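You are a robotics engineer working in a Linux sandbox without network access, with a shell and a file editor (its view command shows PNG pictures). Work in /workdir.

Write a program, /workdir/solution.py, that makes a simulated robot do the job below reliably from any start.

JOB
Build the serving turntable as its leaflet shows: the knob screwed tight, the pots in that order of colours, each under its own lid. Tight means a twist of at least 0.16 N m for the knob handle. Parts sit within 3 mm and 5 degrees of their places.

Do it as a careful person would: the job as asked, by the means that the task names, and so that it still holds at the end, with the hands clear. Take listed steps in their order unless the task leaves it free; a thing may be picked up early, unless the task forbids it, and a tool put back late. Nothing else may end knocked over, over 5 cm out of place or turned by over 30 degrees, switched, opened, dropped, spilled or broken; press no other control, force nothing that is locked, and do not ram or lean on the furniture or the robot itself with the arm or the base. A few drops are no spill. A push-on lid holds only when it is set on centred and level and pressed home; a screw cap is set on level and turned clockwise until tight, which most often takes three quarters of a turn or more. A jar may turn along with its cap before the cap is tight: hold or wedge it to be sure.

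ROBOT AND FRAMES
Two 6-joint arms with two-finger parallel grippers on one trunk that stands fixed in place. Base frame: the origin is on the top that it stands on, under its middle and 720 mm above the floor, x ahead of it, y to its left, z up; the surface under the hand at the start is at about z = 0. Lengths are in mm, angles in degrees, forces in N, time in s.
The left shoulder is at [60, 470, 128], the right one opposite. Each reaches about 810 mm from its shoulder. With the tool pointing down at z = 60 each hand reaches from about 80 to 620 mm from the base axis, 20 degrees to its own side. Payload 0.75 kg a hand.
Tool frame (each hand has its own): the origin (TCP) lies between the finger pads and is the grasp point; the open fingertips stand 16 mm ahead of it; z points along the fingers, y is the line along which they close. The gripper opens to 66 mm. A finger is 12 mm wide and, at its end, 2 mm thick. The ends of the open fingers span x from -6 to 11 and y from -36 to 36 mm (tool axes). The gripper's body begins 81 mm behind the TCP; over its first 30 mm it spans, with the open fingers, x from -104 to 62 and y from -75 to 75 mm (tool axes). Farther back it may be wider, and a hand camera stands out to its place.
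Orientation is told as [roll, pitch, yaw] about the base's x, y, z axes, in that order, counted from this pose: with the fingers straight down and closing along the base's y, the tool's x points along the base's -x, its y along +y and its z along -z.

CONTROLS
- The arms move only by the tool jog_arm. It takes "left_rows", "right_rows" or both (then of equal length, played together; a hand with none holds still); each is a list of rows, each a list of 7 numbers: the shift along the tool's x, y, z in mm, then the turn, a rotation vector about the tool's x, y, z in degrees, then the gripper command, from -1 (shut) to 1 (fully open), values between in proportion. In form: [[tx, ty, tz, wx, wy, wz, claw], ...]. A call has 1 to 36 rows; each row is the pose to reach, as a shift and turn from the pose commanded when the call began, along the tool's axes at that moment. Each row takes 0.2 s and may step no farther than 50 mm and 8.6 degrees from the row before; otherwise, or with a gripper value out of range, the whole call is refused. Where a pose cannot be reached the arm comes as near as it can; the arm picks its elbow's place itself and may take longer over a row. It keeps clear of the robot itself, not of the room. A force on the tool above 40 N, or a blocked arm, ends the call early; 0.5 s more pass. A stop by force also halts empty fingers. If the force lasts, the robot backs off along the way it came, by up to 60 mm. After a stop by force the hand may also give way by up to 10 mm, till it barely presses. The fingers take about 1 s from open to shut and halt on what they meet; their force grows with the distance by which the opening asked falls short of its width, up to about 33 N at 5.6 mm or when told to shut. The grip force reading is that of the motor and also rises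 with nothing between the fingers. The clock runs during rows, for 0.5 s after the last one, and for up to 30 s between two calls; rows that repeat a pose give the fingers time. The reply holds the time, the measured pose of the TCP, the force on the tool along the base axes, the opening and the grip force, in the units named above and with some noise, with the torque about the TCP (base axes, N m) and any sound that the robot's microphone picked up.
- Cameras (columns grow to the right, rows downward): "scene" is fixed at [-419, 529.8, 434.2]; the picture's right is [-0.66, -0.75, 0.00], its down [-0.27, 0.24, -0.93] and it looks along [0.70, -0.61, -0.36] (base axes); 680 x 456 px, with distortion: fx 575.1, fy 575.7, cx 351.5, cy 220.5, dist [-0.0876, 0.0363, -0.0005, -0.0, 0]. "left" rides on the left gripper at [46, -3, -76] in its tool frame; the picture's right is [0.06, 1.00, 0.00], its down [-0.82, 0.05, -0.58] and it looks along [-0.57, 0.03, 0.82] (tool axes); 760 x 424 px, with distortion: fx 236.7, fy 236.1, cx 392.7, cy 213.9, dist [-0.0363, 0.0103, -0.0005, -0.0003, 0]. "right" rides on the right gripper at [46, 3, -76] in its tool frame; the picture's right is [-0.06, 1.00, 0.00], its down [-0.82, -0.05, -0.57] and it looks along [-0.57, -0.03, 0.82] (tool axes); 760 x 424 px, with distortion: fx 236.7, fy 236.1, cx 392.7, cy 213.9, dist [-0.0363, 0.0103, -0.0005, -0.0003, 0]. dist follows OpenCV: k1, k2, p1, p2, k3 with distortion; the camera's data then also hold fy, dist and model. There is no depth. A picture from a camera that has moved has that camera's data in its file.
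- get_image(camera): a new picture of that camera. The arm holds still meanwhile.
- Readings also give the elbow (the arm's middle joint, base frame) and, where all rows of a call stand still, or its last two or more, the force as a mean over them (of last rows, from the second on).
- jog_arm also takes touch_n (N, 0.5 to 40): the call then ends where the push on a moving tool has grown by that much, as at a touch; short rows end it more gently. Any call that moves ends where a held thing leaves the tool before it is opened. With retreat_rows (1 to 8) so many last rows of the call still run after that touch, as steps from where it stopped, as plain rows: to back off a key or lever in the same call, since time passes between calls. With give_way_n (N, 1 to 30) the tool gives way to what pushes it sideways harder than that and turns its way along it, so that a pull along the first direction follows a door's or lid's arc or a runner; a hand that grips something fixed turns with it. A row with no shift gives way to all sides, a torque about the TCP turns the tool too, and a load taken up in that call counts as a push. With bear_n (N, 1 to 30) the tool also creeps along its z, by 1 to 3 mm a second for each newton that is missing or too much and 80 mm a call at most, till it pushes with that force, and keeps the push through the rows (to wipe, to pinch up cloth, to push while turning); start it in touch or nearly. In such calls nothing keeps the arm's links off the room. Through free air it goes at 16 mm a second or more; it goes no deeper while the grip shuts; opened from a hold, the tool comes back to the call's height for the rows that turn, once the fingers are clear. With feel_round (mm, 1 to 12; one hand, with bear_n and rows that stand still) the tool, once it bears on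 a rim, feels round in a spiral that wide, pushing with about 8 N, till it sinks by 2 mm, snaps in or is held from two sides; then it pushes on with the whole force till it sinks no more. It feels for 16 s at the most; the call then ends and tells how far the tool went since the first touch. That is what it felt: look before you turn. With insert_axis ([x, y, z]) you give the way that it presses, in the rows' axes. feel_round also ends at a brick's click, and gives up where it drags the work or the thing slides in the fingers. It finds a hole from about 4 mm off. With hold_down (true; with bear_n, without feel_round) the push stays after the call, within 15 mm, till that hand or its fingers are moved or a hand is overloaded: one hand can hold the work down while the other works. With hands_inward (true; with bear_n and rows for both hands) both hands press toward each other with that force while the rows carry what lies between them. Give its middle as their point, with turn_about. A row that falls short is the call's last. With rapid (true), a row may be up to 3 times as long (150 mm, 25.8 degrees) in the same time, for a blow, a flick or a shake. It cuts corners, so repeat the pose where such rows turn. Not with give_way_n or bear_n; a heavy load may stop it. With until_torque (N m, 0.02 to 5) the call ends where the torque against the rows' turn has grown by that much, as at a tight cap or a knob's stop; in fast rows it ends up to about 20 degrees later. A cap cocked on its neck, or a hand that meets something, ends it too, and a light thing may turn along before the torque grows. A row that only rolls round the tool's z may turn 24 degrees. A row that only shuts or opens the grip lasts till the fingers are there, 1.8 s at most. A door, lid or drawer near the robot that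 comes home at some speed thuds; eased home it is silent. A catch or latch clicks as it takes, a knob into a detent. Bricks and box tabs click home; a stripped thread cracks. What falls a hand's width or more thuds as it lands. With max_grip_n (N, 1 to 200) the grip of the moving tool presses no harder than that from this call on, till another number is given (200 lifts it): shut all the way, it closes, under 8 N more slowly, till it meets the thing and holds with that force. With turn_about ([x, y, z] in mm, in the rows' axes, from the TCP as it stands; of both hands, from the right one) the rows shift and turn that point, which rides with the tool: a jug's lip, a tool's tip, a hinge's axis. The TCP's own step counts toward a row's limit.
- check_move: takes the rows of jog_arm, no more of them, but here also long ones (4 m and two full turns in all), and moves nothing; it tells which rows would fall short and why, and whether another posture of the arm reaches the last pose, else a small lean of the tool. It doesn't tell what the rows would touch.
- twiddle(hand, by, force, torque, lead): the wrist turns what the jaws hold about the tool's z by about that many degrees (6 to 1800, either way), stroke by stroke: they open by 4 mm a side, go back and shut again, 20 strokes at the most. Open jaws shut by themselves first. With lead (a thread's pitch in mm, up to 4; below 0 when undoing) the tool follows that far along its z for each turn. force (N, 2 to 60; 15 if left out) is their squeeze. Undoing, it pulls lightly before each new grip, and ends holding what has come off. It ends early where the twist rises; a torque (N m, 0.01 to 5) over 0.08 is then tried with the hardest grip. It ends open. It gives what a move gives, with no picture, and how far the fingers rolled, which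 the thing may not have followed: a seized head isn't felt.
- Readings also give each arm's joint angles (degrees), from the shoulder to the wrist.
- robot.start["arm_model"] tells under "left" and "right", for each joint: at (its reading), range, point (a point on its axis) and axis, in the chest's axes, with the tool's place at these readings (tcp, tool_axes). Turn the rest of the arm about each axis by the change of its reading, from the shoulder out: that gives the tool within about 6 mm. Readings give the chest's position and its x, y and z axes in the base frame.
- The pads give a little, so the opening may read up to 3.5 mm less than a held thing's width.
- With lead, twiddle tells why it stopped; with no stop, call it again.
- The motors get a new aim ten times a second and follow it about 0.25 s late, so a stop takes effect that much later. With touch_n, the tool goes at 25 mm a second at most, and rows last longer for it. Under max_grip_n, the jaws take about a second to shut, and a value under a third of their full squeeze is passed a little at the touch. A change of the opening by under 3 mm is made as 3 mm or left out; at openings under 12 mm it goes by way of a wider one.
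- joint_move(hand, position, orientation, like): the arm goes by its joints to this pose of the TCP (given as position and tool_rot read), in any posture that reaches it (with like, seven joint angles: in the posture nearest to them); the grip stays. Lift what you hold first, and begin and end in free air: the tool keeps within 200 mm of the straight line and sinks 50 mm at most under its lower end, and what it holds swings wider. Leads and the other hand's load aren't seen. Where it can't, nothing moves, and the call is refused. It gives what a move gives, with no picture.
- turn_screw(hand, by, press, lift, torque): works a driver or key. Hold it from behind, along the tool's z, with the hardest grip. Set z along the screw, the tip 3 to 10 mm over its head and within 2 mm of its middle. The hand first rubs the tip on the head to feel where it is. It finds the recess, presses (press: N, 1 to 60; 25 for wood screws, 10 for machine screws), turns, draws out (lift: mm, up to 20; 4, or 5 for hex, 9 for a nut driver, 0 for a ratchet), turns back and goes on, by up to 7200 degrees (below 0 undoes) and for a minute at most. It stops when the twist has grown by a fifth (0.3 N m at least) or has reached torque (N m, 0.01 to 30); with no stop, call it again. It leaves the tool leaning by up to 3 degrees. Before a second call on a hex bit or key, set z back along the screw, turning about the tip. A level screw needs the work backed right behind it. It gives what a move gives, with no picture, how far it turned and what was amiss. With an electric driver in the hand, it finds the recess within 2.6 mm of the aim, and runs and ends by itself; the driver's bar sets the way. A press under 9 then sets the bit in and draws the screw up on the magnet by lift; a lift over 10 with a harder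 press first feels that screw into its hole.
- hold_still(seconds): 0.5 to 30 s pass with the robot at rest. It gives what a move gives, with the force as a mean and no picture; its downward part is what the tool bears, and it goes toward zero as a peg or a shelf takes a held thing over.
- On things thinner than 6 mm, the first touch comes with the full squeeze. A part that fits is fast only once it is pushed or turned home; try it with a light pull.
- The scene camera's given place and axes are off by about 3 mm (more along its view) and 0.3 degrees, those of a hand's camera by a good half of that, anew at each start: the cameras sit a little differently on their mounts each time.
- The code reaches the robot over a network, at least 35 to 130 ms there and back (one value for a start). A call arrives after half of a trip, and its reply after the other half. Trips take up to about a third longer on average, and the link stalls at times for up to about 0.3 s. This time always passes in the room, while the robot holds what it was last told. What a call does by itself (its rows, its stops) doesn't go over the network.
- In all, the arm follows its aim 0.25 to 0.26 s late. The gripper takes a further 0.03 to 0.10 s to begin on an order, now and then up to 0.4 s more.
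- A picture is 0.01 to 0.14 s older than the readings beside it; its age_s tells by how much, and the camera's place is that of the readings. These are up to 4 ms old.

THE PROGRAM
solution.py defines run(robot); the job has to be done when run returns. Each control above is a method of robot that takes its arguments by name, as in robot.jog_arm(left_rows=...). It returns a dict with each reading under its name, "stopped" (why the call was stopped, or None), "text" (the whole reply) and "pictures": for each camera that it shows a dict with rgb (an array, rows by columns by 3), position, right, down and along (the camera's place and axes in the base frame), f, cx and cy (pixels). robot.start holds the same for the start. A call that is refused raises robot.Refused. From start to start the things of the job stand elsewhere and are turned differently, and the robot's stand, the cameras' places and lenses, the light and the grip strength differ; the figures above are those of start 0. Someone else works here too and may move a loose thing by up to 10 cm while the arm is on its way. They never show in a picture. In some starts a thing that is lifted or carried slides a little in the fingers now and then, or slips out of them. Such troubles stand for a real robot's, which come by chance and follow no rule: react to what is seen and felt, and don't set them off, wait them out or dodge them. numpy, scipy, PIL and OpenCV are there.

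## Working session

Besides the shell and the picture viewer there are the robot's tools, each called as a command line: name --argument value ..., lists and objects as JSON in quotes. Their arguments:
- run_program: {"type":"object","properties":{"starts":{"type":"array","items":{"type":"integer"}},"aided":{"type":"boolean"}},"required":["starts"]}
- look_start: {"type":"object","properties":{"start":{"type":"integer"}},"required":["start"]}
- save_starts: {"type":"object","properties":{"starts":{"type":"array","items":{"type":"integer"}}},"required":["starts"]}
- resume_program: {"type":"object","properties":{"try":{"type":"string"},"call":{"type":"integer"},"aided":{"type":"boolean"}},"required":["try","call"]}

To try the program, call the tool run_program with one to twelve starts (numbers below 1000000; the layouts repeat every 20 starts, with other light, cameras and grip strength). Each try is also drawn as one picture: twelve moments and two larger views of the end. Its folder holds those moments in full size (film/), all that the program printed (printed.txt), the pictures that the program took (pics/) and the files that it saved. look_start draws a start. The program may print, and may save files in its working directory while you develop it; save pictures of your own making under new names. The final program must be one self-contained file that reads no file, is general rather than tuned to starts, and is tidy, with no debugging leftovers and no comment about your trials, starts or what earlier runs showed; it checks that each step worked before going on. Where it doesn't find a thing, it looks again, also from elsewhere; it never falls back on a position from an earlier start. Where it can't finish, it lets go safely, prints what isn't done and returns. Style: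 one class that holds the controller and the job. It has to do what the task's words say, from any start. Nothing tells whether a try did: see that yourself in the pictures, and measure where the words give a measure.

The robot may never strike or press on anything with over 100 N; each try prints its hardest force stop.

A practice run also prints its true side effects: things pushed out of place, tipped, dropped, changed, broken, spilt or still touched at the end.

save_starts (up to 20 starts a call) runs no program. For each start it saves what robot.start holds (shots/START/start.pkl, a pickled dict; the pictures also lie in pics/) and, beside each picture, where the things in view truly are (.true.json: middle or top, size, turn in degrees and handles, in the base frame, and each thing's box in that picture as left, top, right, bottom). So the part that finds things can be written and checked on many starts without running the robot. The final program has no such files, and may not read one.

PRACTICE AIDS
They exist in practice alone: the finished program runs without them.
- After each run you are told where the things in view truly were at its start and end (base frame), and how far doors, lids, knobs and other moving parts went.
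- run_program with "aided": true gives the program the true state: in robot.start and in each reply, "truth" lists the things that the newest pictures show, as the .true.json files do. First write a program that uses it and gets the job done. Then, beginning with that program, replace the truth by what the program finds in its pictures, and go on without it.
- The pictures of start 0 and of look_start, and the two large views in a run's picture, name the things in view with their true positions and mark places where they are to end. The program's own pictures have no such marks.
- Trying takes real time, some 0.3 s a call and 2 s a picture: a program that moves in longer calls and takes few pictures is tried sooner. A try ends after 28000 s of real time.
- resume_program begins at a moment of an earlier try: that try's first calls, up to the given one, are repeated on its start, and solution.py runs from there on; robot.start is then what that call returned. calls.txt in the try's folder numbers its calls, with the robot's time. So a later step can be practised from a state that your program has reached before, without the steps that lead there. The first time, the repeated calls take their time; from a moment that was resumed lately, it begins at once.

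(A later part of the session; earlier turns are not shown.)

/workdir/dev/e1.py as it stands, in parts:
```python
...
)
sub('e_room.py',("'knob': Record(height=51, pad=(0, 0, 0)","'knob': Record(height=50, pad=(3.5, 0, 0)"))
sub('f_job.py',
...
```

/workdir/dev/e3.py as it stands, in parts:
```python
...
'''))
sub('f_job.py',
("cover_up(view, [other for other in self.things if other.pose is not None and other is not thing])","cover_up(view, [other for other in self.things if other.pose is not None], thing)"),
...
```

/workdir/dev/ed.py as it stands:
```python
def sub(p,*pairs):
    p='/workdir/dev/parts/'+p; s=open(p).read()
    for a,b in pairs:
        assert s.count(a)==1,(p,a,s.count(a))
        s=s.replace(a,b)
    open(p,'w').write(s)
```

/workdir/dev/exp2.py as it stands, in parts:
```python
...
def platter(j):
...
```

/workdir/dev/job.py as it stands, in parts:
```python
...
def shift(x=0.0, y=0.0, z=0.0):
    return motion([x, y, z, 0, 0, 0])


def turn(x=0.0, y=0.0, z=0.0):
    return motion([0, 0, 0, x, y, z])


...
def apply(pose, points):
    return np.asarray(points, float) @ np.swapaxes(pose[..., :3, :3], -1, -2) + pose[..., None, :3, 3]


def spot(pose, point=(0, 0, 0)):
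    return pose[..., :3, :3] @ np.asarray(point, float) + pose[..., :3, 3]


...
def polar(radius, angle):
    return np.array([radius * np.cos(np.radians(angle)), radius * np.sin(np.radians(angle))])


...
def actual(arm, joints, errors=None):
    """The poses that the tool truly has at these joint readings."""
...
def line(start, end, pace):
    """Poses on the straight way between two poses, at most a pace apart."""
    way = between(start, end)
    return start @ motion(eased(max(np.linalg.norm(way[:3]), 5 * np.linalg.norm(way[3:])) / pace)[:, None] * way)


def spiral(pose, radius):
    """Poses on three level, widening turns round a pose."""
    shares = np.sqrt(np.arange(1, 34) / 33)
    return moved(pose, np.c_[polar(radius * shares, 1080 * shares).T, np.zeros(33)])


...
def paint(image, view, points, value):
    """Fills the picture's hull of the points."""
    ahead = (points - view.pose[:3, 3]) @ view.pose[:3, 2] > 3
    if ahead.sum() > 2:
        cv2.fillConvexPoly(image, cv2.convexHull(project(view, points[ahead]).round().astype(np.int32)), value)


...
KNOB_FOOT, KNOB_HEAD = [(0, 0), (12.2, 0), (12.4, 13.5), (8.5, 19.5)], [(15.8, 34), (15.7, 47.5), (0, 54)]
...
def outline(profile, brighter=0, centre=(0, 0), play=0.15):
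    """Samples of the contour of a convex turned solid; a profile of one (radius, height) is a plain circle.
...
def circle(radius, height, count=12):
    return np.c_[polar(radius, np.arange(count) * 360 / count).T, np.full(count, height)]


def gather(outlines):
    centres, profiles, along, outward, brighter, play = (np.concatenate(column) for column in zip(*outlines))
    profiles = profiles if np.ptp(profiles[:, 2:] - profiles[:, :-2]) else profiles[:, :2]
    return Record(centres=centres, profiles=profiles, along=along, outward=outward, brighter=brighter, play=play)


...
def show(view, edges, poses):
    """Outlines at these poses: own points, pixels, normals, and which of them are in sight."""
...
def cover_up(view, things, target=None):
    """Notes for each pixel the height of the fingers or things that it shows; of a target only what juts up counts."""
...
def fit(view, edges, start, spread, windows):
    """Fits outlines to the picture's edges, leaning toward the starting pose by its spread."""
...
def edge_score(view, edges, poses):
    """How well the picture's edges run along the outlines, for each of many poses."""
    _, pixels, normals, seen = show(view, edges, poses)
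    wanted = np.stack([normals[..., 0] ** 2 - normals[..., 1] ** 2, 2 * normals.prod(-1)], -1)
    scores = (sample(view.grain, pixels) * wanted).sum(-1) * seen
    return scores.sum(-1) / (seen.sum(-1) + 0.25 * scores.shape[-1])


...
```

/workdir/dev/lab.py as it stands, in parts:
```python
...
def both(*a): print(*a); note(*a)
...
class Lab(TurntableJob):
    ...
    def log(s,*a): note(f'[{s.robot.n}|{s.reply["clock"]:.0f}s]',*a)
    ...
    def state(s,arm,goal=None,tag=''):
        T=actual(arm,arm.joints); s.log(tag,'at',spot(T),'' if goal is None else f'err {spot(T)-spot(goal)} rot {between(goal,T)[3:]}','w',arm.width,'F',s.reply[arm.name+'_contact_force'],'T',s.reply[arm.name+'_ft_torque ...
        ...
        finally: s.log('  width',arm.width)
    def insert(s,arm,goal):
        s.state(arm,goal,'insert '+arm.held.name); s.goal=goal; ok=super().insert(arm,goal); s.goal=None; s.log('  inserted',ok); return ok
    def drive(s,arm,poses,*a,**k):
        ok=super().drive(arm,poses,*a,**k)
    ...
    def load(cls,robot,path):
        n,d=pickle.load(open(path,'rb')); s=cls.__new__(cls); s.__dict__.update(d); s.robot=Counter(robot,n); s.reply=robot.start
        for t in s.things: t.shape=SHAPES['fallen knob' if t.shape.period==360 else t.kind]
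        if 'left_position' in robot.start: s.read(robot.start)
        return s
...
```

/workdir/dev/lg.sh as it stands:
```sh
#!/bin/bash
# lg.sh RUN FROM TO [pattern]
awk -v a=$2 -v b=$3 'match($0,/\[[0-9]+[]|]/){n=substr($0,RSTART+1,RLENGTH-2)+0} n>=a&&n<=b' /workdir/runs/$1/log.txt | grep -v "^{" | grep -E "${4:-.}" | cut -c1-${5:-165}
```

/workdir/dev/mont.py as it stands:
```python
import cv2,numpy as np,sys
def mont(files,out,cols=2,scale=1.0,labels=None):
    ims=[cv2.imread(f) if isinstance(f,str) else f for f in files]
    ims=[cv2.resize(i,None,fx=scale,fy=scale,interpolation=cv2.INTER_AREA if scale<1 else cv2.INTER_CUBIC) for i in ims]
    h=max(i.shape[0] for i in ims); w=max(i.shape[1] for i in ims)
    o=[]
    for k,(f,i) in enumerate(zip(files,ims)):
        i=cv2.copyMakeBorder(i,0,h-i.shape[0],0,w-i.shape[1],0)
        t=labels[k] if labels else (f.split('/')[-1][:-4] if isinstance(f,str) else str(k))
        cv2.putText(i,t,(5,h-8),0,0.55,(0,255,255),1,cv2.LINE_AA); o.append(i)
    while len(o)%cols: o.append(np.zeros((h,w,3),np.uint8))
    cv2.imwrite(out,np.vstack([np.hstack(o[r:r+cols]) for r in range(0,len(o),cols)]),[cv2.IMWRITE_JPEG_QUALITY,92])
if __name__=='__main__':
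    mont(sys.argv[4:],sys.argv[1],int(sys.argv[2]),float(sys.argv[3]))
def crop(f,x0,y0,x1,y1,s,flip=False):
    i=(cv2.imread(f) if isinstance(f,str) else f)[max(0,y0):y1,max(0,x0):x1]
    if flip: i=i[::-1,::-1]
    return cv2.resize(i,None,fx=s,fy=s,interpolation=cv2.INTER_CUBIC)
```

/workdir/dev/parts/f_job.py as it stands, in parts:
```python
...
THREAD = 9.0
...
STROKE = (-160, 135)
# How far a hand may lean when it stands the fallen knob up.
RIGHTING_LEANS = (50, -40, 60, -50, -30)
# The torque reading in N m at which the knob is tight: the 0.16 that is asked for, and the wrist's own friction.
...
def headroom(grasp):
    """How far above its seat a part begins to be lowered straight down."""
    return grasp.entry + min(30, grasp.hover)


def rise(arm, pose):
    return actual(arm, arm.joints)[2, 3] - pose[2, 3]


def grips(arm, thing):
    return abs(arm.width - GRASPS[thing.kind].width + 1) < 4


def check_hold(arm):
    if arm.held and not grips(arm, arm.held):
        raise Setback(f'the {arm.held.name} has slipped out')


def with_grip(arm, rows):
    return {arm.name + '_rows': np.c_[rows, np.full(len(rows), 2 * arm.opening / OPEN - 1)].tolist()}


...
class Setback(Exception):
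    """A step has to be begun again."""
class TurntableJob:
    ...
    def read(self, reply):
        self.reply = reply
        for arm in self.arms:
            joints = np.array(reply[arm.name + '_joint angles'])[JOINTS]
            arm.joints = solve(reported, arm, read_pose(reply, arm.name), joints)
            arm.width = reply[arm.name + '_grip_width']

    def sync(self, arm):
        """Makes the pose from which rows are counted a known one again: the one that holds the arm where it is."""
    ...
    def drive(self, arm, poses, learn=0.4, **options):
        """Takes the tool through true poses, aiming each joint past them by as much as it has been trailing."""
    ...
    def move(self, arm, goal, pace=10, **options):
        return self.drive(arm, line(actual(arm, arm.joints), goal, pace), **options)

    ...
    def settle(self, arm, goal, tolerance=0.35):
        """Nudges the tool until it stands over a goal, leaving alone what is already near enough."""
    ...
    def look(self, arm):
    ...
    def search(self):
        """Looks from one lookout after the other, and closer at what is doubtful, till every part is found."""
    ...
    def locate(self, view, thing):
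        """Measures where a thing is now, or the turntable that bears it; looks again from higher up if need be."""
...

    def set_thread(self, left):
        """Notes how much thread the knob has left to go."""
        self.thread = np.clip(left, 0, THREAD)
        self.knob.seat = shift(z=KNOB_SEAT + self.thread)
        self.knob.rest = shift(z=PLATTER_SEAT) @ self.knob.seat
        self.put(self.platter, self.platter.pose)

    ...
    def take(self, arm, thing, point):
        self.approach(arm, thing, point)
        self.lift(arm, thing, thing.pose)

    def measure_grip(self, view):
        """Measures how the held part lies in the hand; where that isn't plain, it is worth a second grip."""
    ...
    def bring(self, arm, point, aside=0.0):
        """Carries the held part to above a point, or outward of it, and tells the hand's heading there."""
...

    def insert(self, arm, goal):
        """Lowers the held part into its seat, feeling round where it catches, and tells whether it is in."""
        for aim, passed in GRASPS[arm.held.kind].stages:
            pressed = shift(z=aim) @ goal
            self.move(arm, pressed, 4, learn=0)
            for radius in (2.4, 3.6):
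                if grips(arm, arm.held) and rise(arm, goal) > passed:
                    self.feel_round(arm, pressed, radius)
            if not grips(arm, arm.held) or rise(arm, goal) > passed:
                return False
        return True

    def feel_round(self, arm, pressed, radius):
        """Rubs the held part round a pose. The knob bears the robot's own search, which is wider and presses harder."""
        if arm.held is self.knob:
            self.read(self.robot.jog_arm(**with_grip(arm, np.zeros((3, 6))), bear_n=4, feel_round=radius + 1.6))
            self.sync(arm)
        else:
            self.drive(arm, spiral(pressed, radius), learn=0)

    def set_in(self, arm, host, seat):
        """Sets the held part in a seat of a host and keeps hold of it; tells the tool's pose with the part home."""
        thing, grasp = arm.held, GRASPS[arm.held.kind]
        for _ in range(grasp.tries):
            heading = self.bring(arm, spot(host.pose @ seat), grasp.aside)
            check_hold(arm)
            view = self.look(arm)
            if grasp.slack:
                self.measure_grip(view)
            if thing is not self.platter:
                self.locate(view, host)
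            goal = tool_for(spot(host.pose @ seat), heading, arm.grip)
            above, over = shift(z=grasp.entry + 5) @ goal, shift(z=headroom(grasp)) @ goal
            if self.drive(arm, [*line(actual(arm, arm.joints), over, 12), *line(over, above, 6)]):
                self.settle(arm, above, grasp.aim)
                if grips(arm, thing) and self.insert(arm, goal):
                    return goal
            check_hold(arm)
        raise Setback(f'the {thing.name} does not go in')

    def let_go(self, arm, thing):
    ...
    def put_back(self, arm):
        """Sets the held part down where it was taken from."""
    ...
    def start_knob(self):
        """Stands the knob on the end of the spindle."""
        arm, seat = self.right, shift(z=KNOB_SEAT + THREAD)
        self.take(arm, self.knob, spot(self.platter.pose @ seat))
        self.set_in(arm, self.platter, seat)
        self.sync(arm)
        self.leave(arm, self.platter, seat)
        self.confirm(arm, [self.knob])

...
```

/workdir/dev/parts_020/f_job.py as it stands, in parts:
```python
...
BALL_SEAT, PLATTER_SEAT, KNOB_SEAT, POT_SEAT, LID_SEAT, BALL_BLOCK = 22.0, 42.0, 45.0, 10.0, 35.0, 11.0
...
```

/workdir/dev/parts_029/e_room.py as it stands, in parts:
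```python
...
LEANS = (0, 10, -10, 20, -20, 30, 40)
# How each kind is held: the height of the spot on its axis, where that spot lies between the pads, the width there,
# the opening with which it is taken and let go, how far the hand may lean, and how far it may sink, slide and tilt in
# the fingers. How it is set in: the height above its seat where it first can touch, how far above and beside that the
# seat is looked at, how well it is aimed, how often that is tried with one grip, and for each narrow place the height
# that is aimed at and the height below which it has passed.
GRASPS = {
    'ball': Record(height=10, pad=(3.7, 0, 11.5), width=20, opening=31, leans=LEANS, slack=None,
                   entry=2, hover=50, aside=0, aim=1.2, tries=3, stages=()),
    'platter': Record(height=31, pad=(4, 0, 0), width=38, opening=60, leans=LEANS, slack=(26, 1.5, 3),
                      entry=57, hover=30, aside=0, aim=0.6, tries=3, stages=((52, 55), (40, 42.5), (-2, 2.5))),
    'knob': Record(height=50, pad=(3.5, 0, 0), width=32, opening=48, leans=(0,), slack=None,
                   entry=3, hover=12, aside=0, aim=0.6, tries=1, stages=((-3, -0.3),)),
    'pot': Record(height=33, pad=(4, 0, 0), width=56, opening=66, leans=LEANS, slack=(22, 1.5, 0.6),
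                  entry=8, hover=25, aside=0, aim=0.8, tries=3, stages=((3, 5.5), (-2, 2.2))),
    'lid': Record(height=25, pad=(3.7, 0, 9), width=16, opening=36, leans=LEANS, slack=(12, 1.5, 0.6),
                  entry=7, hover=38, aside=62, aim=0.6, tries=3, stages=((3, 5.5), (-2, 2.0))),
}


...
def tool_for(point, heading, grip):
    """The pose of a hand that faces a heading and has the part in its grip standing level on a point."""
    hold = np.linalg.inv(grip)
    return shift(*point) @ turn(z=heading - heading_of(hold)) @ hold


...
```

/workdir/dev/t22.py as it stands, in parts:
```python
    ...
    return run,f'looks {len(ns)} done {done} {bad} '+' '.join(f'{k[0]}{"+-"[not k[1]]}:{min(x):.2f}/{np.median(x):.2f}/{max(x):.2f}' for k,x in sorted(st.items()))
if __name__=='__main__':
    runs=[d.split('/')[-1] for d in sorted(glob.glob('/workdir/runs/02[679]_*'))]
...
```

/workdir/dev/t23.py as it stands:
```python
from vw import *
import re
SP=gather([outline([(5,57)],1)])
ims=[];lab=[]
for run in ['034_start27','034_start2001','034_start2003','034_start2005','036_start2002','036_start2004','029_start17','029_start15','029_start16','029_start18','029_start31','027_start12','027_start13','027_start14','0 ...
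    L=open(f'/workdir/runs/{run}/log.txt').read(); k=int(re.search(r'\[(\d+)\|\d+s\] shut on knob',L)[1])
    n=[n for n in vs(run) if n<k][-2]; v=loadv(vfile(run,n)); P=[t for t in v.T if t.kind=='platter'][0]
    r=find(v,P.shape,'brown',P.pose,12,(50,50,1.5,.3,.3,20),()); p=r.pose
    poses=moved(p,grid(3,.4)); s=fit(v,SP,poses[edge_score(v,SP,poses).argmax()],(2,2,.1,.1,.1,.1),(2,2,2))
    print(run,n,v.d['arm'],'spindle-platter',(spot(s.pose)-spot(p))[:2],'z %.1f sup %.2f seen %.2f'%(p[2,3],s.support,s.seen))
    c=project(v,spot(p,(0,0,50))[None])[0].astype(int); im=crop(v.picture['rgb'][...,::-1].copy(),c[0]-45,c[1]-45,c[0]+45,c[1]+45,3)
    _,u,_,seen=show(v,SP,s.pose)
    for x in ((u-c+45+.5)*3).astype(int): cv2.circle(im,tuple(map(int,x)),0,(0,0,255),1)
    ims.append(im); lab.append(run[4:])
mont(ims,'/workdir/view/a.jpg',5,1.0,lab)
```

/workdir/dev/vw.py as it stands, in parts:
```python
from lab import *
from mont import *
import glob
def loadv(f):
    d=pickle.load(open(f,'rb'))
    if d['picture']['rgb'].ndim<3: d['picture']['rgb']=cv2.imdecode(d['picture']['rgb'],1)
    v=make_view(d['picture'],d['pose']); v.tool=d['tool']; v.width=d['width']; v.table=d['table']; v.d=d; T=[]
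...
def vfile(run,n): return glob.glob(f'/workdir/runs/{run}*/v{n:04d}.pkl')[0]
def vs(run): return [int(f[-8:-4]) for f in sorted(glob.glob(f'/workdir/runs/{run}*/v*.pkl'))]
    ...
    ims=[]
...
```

View /workdir/view/a.jpg

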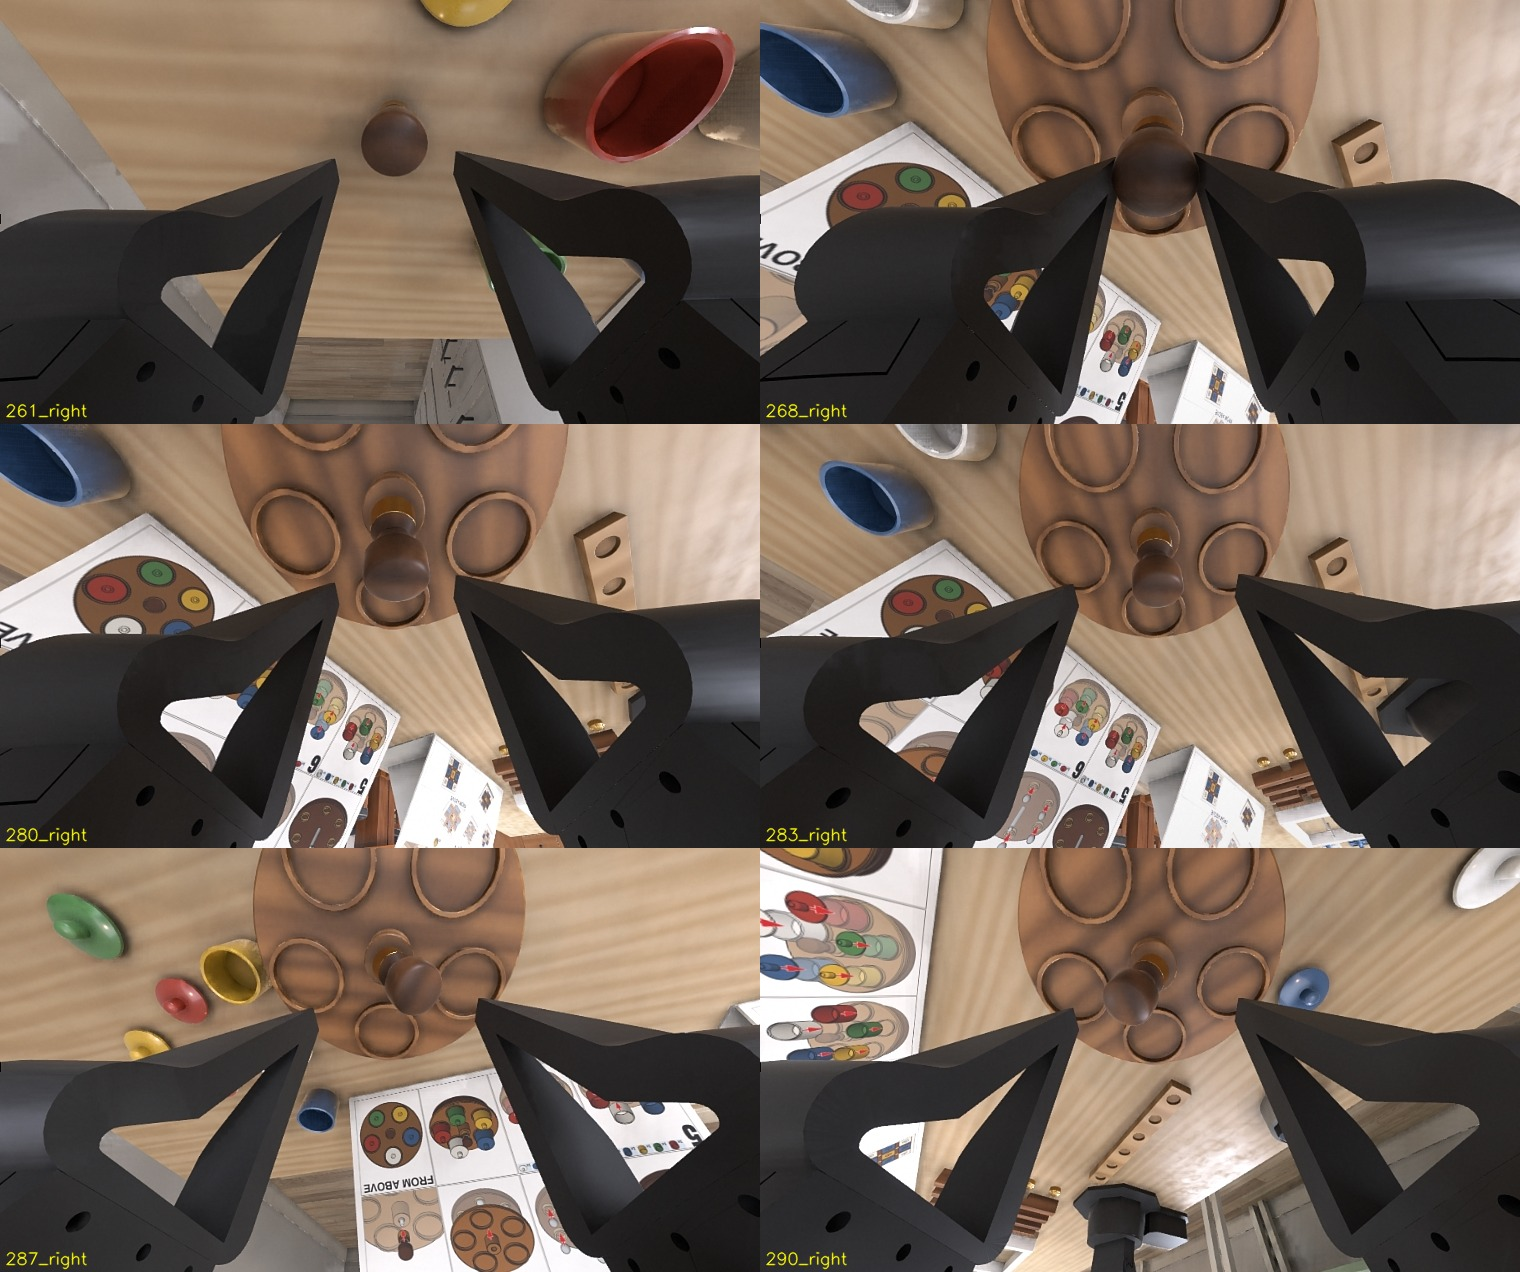

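```bash
cd /workdir/dev; sed -i "s/,'026_start9'\]/]/; s/'027_start12','027_start13','027_start14'/'027_start13'/" t23.py; python t23.py >/dev/null
```

```text
(no output)
```

View /workdir/view/a.jpg

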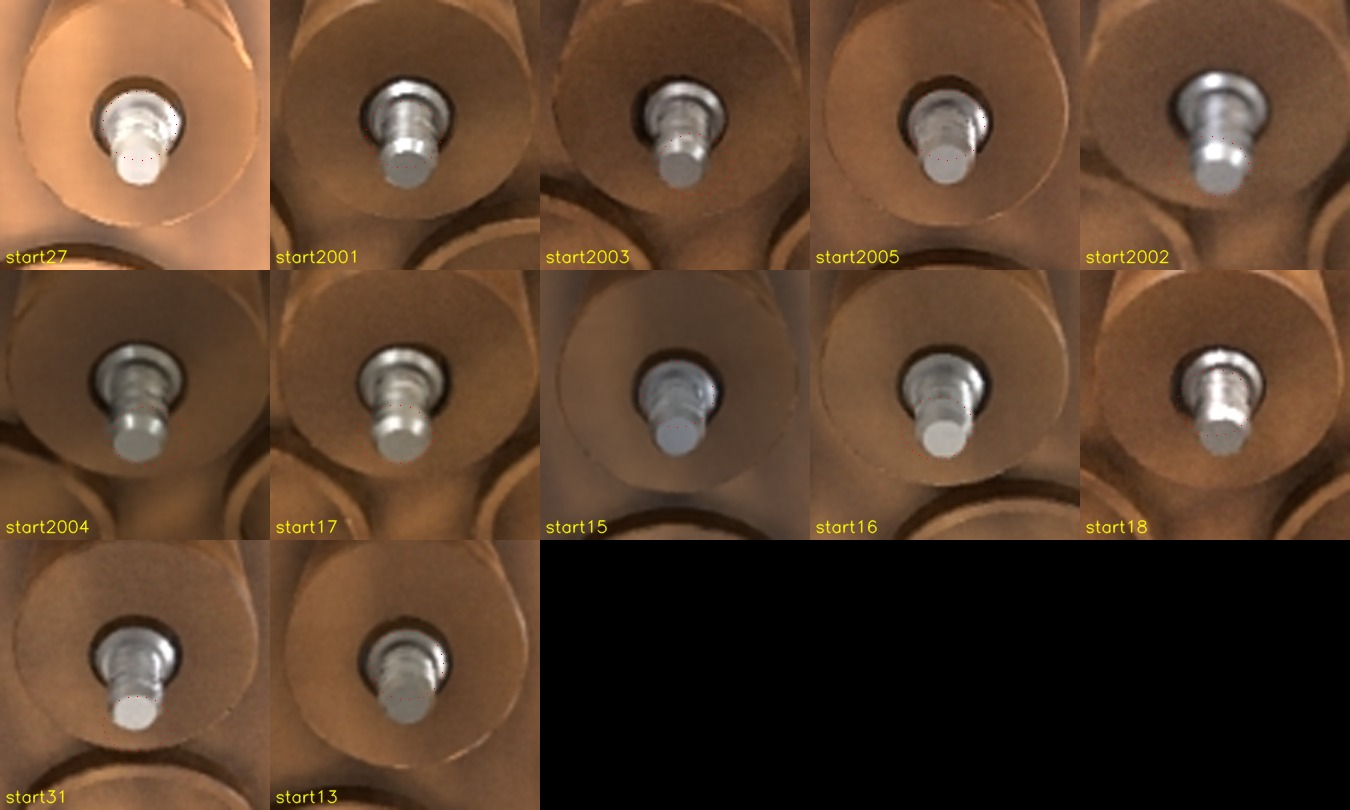

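```bash
cd /workdir/dev && python - <<'E'
from ed import sub
sub('e_room.py',
("""# How each kind is held: the height of the spot on its axis, where that spot lies between the pads, the width there,
# the opening with which it is taken and let go, how far the hand may lean, and how far it may sink, slide and tilt in
# the fingers. How it is set in: the height above its seat where it first can touch, how far above and beside that the
# seat is looked at, how well it is aimed, how often that is tried with one grip, and for each narrow place the height
# that is aimed at and the height below which it has passed.
GRASPS = {
    'ball': Record(height=10, pad=(3.7, 0, 11.5), width=20, opening=31, leans=LEANS, slack=None,
                   entry=2, hover=50, aside=0, aim=1.2, tries=3, stages=()),
    'platter': Record(height=31, pad=(4, 0, 0), width=38, opening=60, leans=LEANS, slack=(26, 1.5, 3),
                      entry=57, hover=30, aside=0, aim=0.6, tries=3, stages=((52, 55), (40, 42.5), (-2, 2.5))),
    'knob': Record(height=50, pad=(3.5, 0, 0), width=32, opening=48, leans=(0,), slack=None,
                   entry=3, hover=12, aside=0, aim=0.6, tries=1, stages=((-3, -0.3),)),
    'pot': Record(height=33, pad=(4, 0, 0), width=56, opening=66, leans=LEANS, slack=(22, 1.5, 0.6),
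                  entry=8, hover=25, aside=0, aim=0.8, tries=3, stages=((3, 5.5), (-2, 2.2))),
    'lid': Record(height=25, pad=(3.7, 0, 9), width=16, opening=36, leans=LEANS, slack=(12, 1.5, 0.6),
                  entry=7, hover=38, aside=62, aim=0.6, tries=3, stages=((3, 5.5), (-2, 2.0))),
}
""","""# How each kind is held: the height of the spot on its axis, where that spot lies between the pads, the width there,
# the opening with which it is taken and let go, how far the hand may lean, and how far it may sink, slide and tilt in
# the fingers. How it is set in: the height above its seat where it first can touch, how far above and beside that the
# seat is looked at, how well it is aimed, and for each narrow place the height that is aimed at and the height below
# which it has passed.
GRASPS = {
    'ball': Record(height=10, pad=(3.7, 0, 11.5), width=20, opening=31, leans=LEANS, slack=None,
                   entry=2, hover=50, aside=0, aim=1.2, stages=()),
    'platter': Record(height=31, pad=(4, 0, 0), width=38, opening=60, leans=LEANS, slack=(26, 1.5, 3),
                      entry=57, hover=30, aside=0, aim=0.6, stages=((52, 55), (40, 42.5), (-2, 2.5))),
    'knob': Record(height=50, pad=(3.5, 0, 0), width=32, opening=48, leans=(0,), slack=None,
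                   entry=3, hover=12, aside=0, aim=0.5, stages=((-1.5, 1.8), (-4.5, -0.5))),
    'pot': Record(height=33, pad=(4, 0, 0), width=56, opening=66, leans=LEANS, slack=(22, 1.5, 0.6),
                  entry=8, hover=25, aside=0, aim=0.8, stages=((3, 5.5), (-2, 2.2))),
    'lid': Record(height=25, pad=(3.7, 0, 9), width=16, opening=36, leans=LEANS, slack=(12, 1.5, 0.6),
                  entry=7, hover=38, aside=62, aim=0.6, stages=((3, 5.5), (-2, 2.0))),
}
"""))
sub('f_job.py',
("""# How far a hand may lean when it stands the fallen knob up.
""","""# Where the knob is tried on the spindle, from the place that was measured.
KNOB_TRIES = [(0, 0), *(polar(1.6, 60 * index) for index in (0, 3, 1, 4, 2, 5)),
              *(polar(2.8, 30 + 60 * index) for index in range(6))]
# How far a hand may lean when it stands the fallen knob up.
"""),
("""    def insert(self, arm, goal):
        \"\"\"Lowers the held part into its seat, feeling round where it catches, and tells whether it is in.\"\"\"
        for aim, passed in GRASPS[arm.held.kind].stages:
            pressed = shift(z=aim) @ goal
            self.move(arm, pressed, 4, learn=0)
            for radius in (2.4, 3.6):
                if grips(arm, arm.held) and rise(arm, goal) > passed:
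                    self.feel_round(arm, pressed, radius)
            if not grips(arm, arm.held) or rise(arm, goal) > passed:
                return False
        return True

    def feel_round(self, arm, pressed, radius):
        \"\"\"Rubs the held part round a pose. The knob bears the robot's own search, which is wider and presses harder.\"\"\"
        if arm.held is self.knob:
            self.read(self.robot.jog_arm(**with_grip(arm, np.zeros((3, 6))), bear_n=4, feel_round=radius + 1.6))
            self.sync(arm)
        else:
            self.drive(arm, spiral(pressed, radius), learn=0)

    def set_in(self, arm, host, seat):
        \"\"\"Sets the held part in a seat of a host and keeps hold of it; tells the tool's pose with the part home.\"\"\"
        thing, grasp = arm.held, GRASPS[arm.held.kind]
        for _ in range(grasp.tries):
            heading = self.bring(arm, spot(host.pose @ seat), grasp.aside)
            check_hold(arm)
            view = self.look(arm)
            if grasp.slack:
                self.measure_grip(view)
            if thing is not self.platter:
                self.locate(view, host)
            goal = tool_for(spot(host.pose @ seat), heading, arm.grip)
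            above, over = shift(z=grasp.entry + 5) @ goal, shift(z=headroom(grasp)) @ goal
            if self.drive(arm, [*line(actual(arm, arm.joints), over, 12), *line(over, above, 6)]):
                self.settle(arm, above, grasp.aim)
                if grips(arm, thing) and self.insert(arm, goal):
                    return goal
            check_hold(arm)
        raise Setback(f'the {thing.name} does not go in')
""","""    def line_up(self, arm, host, seat):
        \"\"\"Brings the held part over a seat of a host, measures both, and tells the tool's pose with the part home.\"\"\"
        grasp = GRASPS[arm.held.kind]
        heading = self.bring(arm, spot(host.pose @ seat), grasp.aside)
        check_hold(arm)
        view = self.look(arm)
        if grasp.slack:
            self.measure_grip(view)
        if arm.held is not self.platter:
            self.locate(view, host)
        goal = tool_for(spot(host.pose @ seat), heading, arm.grip)
        above, over = shift(z=grasp.entry + 5) @ goal, shift(z=headroom(grasp)) @ goal
        if not self.drive(arm, [*line(actual(arm, arm.joints), over, 12), *line(over, above, 6)]):
            raise Setback(f'the {arm.held.name} was stopped above its seat')
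        return goal

    def insert(self, arm, goal, radii=()):
        \"\"\"Lowers the held part from just above, rubs it round by the radii where it catches; tells if it is in.\"\"\"
        grasp = GRASPS[arm.held.kind]
        self.settle(arm, shift(z=grasp.entry + 5) @ goal, grasp.aim)
        check_hold(arm)
        for aim, passed in grasp.stages:
            pressed = shift(z=aim) @ goal
            self.move(arm, pressed, 4, learn=0)
            for radius in radii:
                if grips(arm, arm.held) and rise(arm, goal) > passed:
                    self.drive(arm, spiral(pressed, radius), learn=0)
            check_hold(arm)
            if rise(arm, goal) > passed:
                return False
        return True

    def set_in(self, arm, host, seat):
        \"\"\"Sets the held part in a seat of a host and keeps hold of it.\"\"\"
        if not any(self.insert(arm, self.line_up(arm, host, seat), (2.4, 3.6)) for _ in range(3)):
            raise Setback(f'the {arm.held.name} does not go in')
"""),
("""        \"\"\"Stands the knob on the end of the spindle.\"\"\"
        arm, seat = self.right, shift(z=KNOB_SEAT + THREAD)
        self.take(arm, self.knob, spot(self.platter.pose @ seat))
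        self.set_in(arm, self.platter, seat)
""","""        \"\"\"Stands the knob on the end of the spindle. Rubbing would tip it, so it is lifted between the tries.\"\"\"
        arm, seat = self.right, shift(z=KNOB_SEAT + THREAD)
        self.take(arm, self.knob, spot(self.platter.pose @ seat))
        goal = self.line_up(arm, self.platter, seat)
        if not any(self.insert(arm, shift(*aside) @ goal) for aside in KNOB_TRIES):
            raise Setback('the knob does not go on')
"""))
s=open('lab.py').read()
a=s.index("    def feel_round"); b=s.index("    def set_thread")
s=s[:a]+s[b:]
s=s.replace("""    def insert(s,arm,goal):
        s.state(arm,goal,'insert '+arm.held.name); s.goal=goal; ok=super().insert(arm,goal); s.goal=None; s.log('  inserted',ok); return ok
""","""    def settle(s,arm,goal,*a):
        g=getattr(s,'goal',None); s.goal=None; super().settle(arm,goal,*a); s.goal=g
        if g is not None: s.state(arm,g,'insert '+arm.held.name)
    def insert(s,arm,goal,*a):
        s.goal=goal; ok=super().insert(arm,goal,*a); s.goal=None; s.log('  inserted',ok); return ok
""")
s=s.replace("s.reply=robot.start\n","s.reply=robot.start; s.parts=s.things[2:]\n")
open('lab.py','w').write(s)
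E
python build.py; cat > exp11.py <<'E'
from lab import *
import lab
FOOT=gather([outline([(12.4,13.5)],-1)])
def foot(j,a):
    v=j.look(a); cover_up(v,[]); K=a.held.pose; e=copy.copy(FOOT); d=(spot(v.pose)-spot(K))@K[:3,:3]; m=FOOT.outward[:,:2]@d[:2]/np.linalg.norm(d[:2])>.6
    for k in vars(e): setattr(e,k,getattr(FOOT,k)[m])
    r=fit(v,e,K,(3,3,.05,.05,.05,.05),(5,4,3,2)); return ((spot(r.pose)-spot(K))@v.tool[:3,:3])[:2].round(1).tolist()
def run(robot,ck,plan):
    j=Lab.load(robot,ck); a=j.right; seat=shift(z=54)
    for x,y in plan:
        j.knob.tried=[]; j.take(a,j.knob,spot(j.platter.pose@seat))
        g=j.line_up(a,j.platter,seat); f0=foot(j,a); out=[]
        for aside in KNOB_TRIES:
            ok=j.insert(a,shift(x,y)@shift(*aside)@g); out.append((spot(actual(a,a.joints))-spot(g)).round(1).tolist())
            if ok: break
        j.move(a,shift(z=16)@actual(a,a.joints),4)
        both((x,y),'foot',f0,foot(j,a),ok,len(out),'z',[o[2] for o in out],'at',out[-1])
        j.put_back(a); j.knob.sure=False; j.lead=spot(j.knob.pose); j.search()
E
printf "import sys; sys.path.insert(0,'/workdir/dev')\nimport exp11\ndef run(robot): exp11.run(robot,'/workdir/runs/029_start17/ck_188.pkl',[(0,0),(0,0),(1.5,0),(0,1.5),(-1.5,0),(0,-1.5),(6,0)])\n" > ../solution.py
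```

```text
(no output)
```

resume_program --try "029_start17" --call 188

```text
start 17: the program crashed; ended at 375 s after 102 calls; force stops 0; side effects: none; picture: runs/040_start17/film.png
truly, at the start (base frame, mm): turntable base middle [285.0, -87.0, 50.0], turned -92.0 degrees; steel ball middle [166.0, 318.0, 21.0], turned -81.0 degrees; steel ball middle [175.0, 267.0, 21.0], turned -81.0 degrees; steel ball middle [183.0, 215.0, 21.0], turned -81.0 degrees; steel ball middle [191.0, 164.0, 21.0], turned -81.0 degrees; steel ball middle [200.0, 113.0, 21.0], turned -81.0 degrees; steel ball middle [208.0, 62.0, 21.0], turned -81.0 degrees; platter middle [366.0, 191.0, 22.0], turned -89.0 degrees; relish pot middle [400.0, -254.0, 21.0], turned -58.0 degrees; pot lid middle [214.0, -485.0, 16.0], turned -82.0 degrees; relish pot middle [487.0, -285.0, 21.0], turned -92.0 degrees; pot lid middle [170.0, -265.0, 16.0], turned -109.0 degrees; relish pot middle [313.0, -264.0, 21.0], turned -95.0 degrees; pot lid middle [342.0, -495.0, 16.0], turned -93.0 degrees; relish pot middle [568.0, -350.0, 21.0], turned -90.0 degrees; pot lid middle [217.0, -358.0, 16.0], turned -107.0 degrees
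truly, at the end (base frame, mm): turntable base middle [285.0, -87.0, 50.0], turned -92.0 degrees; platter middle [285.0, -88.0, 64.0], turned -114.0 degrees; relish pot middle [400.0, -254.0, 21.0], turned -58.0 degrees; pot lid middle [214.0, -485.0, 16.0], turned -82.0 degrees; relish pot middle [487.0, -285.0, 21.0], turned -92.0 degrees; pot lid middle [170.0, -265.0, 16.0], turned -109.0 degrees; relish pot middle [313.0, -264.0, 21.0], turned -95.0 degrees; pot lid middle [342.0, -495.0, 16.0], turned -93.0 degrees; relish pot middle [568.0, -350.0, 21.0], turned -90.0 degrees; pot lid middle [217.0, -358.0, 16.0], turned -107.0 degrees; relish pot middle [388.0, -377.0, 21.0], turned -90.0 degrees; pot lid middle [301.0, -376.0, 16.0], turned -100.0 degrees; knob handle middle [413.0, -465.0, 15.0], turned -99.0 degrees; rosette middle [280.0, 430.0, 8.0], turned -90.0 degrees; rosette middle [220.0, 430.0, 8.0], turned -90.0 degrees; rosette middle [340.0, 430.0, 8.0], turned -90.0 degrees
(0, 0) foot [-0.0, -0.0] [-1.5, -1.1] True 11 z [2.8, 3.2, 3.3, 3.0, 3.8, 3.6, 4.0, 3.0, 3.2, 3.4, -6.3] at [-3.6, -3.0, -6.3]
Traceback (most recent call last):
  File "solution.py", line 3, in run
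    def run(robot): exp11.run(robot,'/workdir/runs/029_start17/ck_188.pkl',[(0,0),(0,0),(1.5,0),(0,1.5),(-1.5,0),(0,-1.5),(6,0)])
                    ~~~~~~~~~^^^^^^^^^^^^^^^^^^^^^^^^^^^^^^^^^^^^^^^^^^^^^^^^^^^^^^^^^^^^^^^^^^^^^^^^^^^^^^^^^^^^^^^^^^^^^^^^^^^^
  File "/workdir/dev/exp11.py", line 11, in run
    j.knob.tried=[]; j.take(a,j.knob,spot(j.platter.pose@seat))
                     ~~~~~~^^^^^^^^^^^^^^^^^^^^^^^^^^^^^^^^^^^^
  File "/workdir/dev/job.py", line 1269, in take
    self.lift(arm, thing, thing.pose)
    ~~~~~~~~~^^^^^^^^^^^^^^^^^^^^^^^^
  File "/workdir/dev/job.py", line 1263, in lift
    self.shut(arm, thing)
    ~~~~~~~~~^^^^^^^^^^^^
  File "/workdir/dev/lab.py", line 54, in shut
    try: super().shut(arm,thing)
         ~~~~~~~~~~~~^^^^^^^^^^^
  File "/workdir/dev/job.py", line 1256, in shut
    raise Setback(f'the {thing.name} was not gripped')
job.Setback: the knob was not gripped
```

```bash
cd /workdir/dev && ./lg.sh 040_start17 188 300 "knob|down|inserted" 150 | sed -E 's/at \[[^]]*\]//; s/T \[.*//' | head -60; python - <<'E'
from vw import *
ns=vs('040_start17'); print(ns)
ims=[]
for n in ns[1:5]:
    v=loadv(vfile('040_start17',n)); ims.append(crop(v.picture['rgb'][...,::-1].copy(),300,40,490,240,2))
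mont(ims,'/workdir/view/a.jpg',4,1.0,[str(n) for n in ns[1:5]])
E
```

```text
[193|267s]   see knob [ 410.3 -457.3   -0. ] seen 1.00 sup 0.71 like 0.71 tilt 0.1 d=[-0.6 -1.  -0. ]
[196|271s] shut on knob lean 1 j6 -1 in tool [ 2.8  0.1 -0.4]
[209|286s] insert knob  err [ 0.1 -0.  10.7] rot [ 0.2  0.1 -0.1] w 30.4 F [3.7, 7.3, -0.4] 
[210|288s]     down  err [2.2 1.9 2.8] rot [-0.1 -0.8  0. ] w 30.4 F [3.7, 6.7, 16.1] 
[210|288s]   inserted False
[216|294s] insert knob  err [ 0.9 -0.2  8.6] rot [-0.  -0.2  0.1] w 30.4 F [4.7, 8.0, 0.9] 
[217|295s]     down  err [1.1 0.7 3.2] rot [-0.  -0.5  0.2] w 30.4 F [4.6, 4.6, 16.9] 
[217|295s]   inserted False
[223|301s] insert knob  err [ 0.  -0.4  6.8] rot [ 0.1 -0.1 -0. ] w 30.4 F [3.9, 8.5, 0.6] 
[224|303s]     down  err [1.5 1.9 3.3] rot [ 0.  -0.6  0. ] w 30.4 F [2.0, 4.0, 17.0] 
[224|303s]   inserted False
[229|307s] insert knob  err [ 0.  -0.1  8.5] rot [ 0.1  0.3 -0.1] w 30.4 F [4.3, 8.0, 0.8] 
[230|309s]     down  err [0.4 2.2 3. ] rot [ 0.  -0.5  0. ] w 30.4 F [3.3, 4.6, 15.3] 
[230|309s]   inserted False
[233|312s] insert knob  err [-0.  -0.3  7.5] rot [-0.  -0.1 -0.1] w 30.4 F [-4.3, -6.5, -2.8] 
[234|314s]     down  err [-0.4  1.2  3.8] rot [-0.  -0.3  0. ] w 30.4 F [2.1, 3.4, 17.8] 
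[234|314s]   inserted False
[237|316s] insert knob  err [-0.4  0.2  6.9] rot [-0.  -0.1 -0.1] w 30.4 F [-5.0, -6.0, -2.5] 
[238|318s]     down  err [0.1 0.6 3.6] rot [-0.1 -0.5  0.1] w 30.4 F [1.9, 4.4, 16.5] 
[238|318s]   inserted False
[241|321s] insert knob  err [ 0.4 -0.3  8.2] rot [ 0.3 -0.1  0.1] w 30.4 F [-4.3, -7.0, -3.0] 
[242|322s]     down  err [0.3 0.9 4. ] rot [ 0.  -0.8  0.2] w 30.4 F [3.3, 4.6, 17.3] 
[242|322s]   inserted False
[246|326s] insert knob  err [-0.1 -0.1  7.7] rot [0.1 0.1 0.1] w 30.4 F [-4.7, -7.0, -2.3] 
[247|328s]     down  err [0.8 1.9 3. ] rot [-0.2 -0.9  0.1] w 30.4 F [3.4, 4.9, 17.1] 
[247|328s]   inserted False
[253|334s] insert knob  err [0.1 0.9 9.5] rot [ 0.2  0.1 -0.2] w 30.4 F [-4.1, -7.0, -2.9] 
[254|335s]     down  err [0.5 1.  3.2] rot [ 0.  -0.8  0. ] w 30.4 F [3.9, 6.2, 16.8] 
[254|335s]   inserted False
[260|341s] insert knob  err [-0.5 -0.9  8.4] rot [-0.1 -0.2 -0. ] w 30.4 F [-2.5, -4.9, -1.9] 
[261|343s]     down  err [-0.1  1.1  3.4] rot [-0.2 -0.5  0. ] w 30.4 F [2.7, 4.3, 16.1] 
[261|343s]   inserted False
[267|348s] insert knob  err [0.4 0.3 7.1] rot [ 0.1 -0.1 -0.1] w 30.4 F [4.0, 6.8, -0.4] 
[268|350s]     down  err [-0.9 -1.4 -2.7] rot [-0.   0.4  0.2] w 30.4 F [0.1, 0.0, 3.8] 
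[269|351s]     down  err [-1.1 -1.6 -6.3] rot [-0.1  0.3  0.3] w 30.4 F [-0.7, 0.1, 3.0] 
[269|351s]   inserted True
[281|366s]   see knob [ 418.5 -464.5    0. ] seen 1.00 sup 0.55 like 0.72 tilt 0.2 d=[ 8.2 -7.3  0. ]
[281|366s]   FIND knob FALLEN [ 433.4 -465.4    0. ] seen 1.00 sup 0.70 like 0.71 tilt 0.0
[284|369s]   see knob FALLEN [ 432.3 -465.6   -0.1] seen 1.00 sup 0.72 like 0.70 tilt 0.0 d=[-1.2 -0.2 -0.1]
[287|371s]   see knob FALLEN [ 432.5 -465.1   -0. ] seen 1.00 sup 0.62 like 0.68 tilt 0.0 d=[ 0.3  0.4 -0. ]
[288|373s] shut on knob lean 0 j6 -1 in tool [4.2 0.1 1. ]
[193, 201, 203, 271, 281, 284, 287]
```

View /workdir/view/a.jpg

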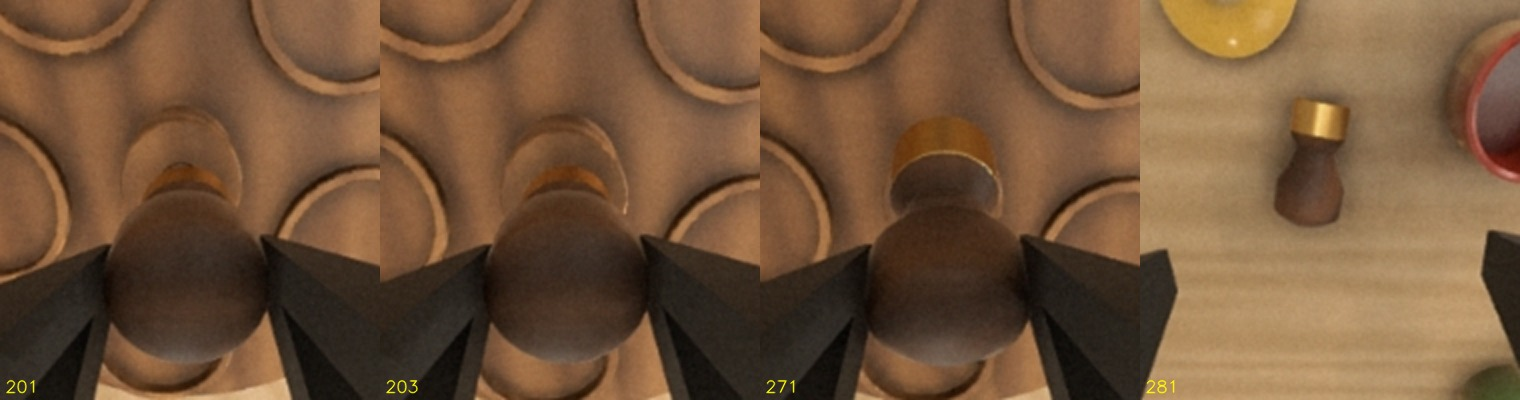

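```bash
cd /workdir/dev && cat > tilt.py <<'E'
from lab import *
COLLAR=gather([outline(KNOB_FOOT[1:3],play=.3)])
def knob_tilt(v,K,detail=False):
    cover_up(v,[]); cov=v.cover
    head=np.vstack([circle(16.6,33,24),circle(16.6,48,24)])
    paint(v.cover,v,apply(K,head),1000)
    pivot=shift(*spot(K,(0,0,42))); pivot[:3,:3]=v.tool[:3,:3]
    A=np.arange(-6,35,.5)
    poses=np.array([pivot@turn(y=a)@np.linalg.inv(pivot)@K for a in A])
    sc=edge_score(v,COLLAR,poses)
    return (A[sc.argmax()],sc.max(),poses[sc.argmax()],sc) if detail else (float(A[sc.argmax()]),round(float(sc.max()),2))
if __name__=='__main__':
    from vw import *
    import re
    ims=[];lab=[]
    L=[('040_start17',n) for n in (201,203,271)]
    for run in ['034_start27','034_start2001','034_start2003','034_start2005','036_start2002','036_start2004','029_start17','029_start15','029_start16','029_start18','029_start31','027_start13','027_start14']:
        T=open(f'/workdir/runs/{run}/log.txt').read(); k=int(re.search(r'\[(\d+)\|\d+s\] shut on knob',T)[1]); L.append((run,[n for n in vs(run) if n>k][0]))
    for run,n in L:
        v=loadv(vfile(run,n)); K=v.tool@v.d['grip']; a,s,P,sc=knob_tilt(v,K,True); print(run,n,a,'%.2f'%s)
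        im=crop(v.picture['rgb'][...,::-1].copy(),355,85,435,185,3)
        _,u,_,seen=show(v,COLLAR,P)
        for x in ((u[seen]-(355,85)+.5)*3).astype(int): cv2.circle(im,tuple(map(int,x)),1,(0,255,0),-1)
        ims.append(im); lab.append(f'{run[9:]} {a}')
    mont(ims,'/workdir/view/a.jpg',6,1.0,lab)
E
python tilt.py
```

```text
040_start17 201 0.5 0.32
040_start17 203 0.5 0.33
040_start17 271 19.0 0.42
034_start27 252 -0.5 0.35
034_start2001 215 0.5 0.32
034_start2003 211 -0.5 0.32
034_start2005 235 16.0 0.28
036_start2002 257 -0.5 0.35
036_start2004 228 1.0 0.36
029_start17 201 0.5 0.34
029_start15 237 -0.5 0.40
029_start16 285 0.0 0.33
029_start18 210 0.5 0.30
029_start31 251 0.5 0.33
027_start13 235 -4.0 0.33
027_start14 246 2.5 0.37
```

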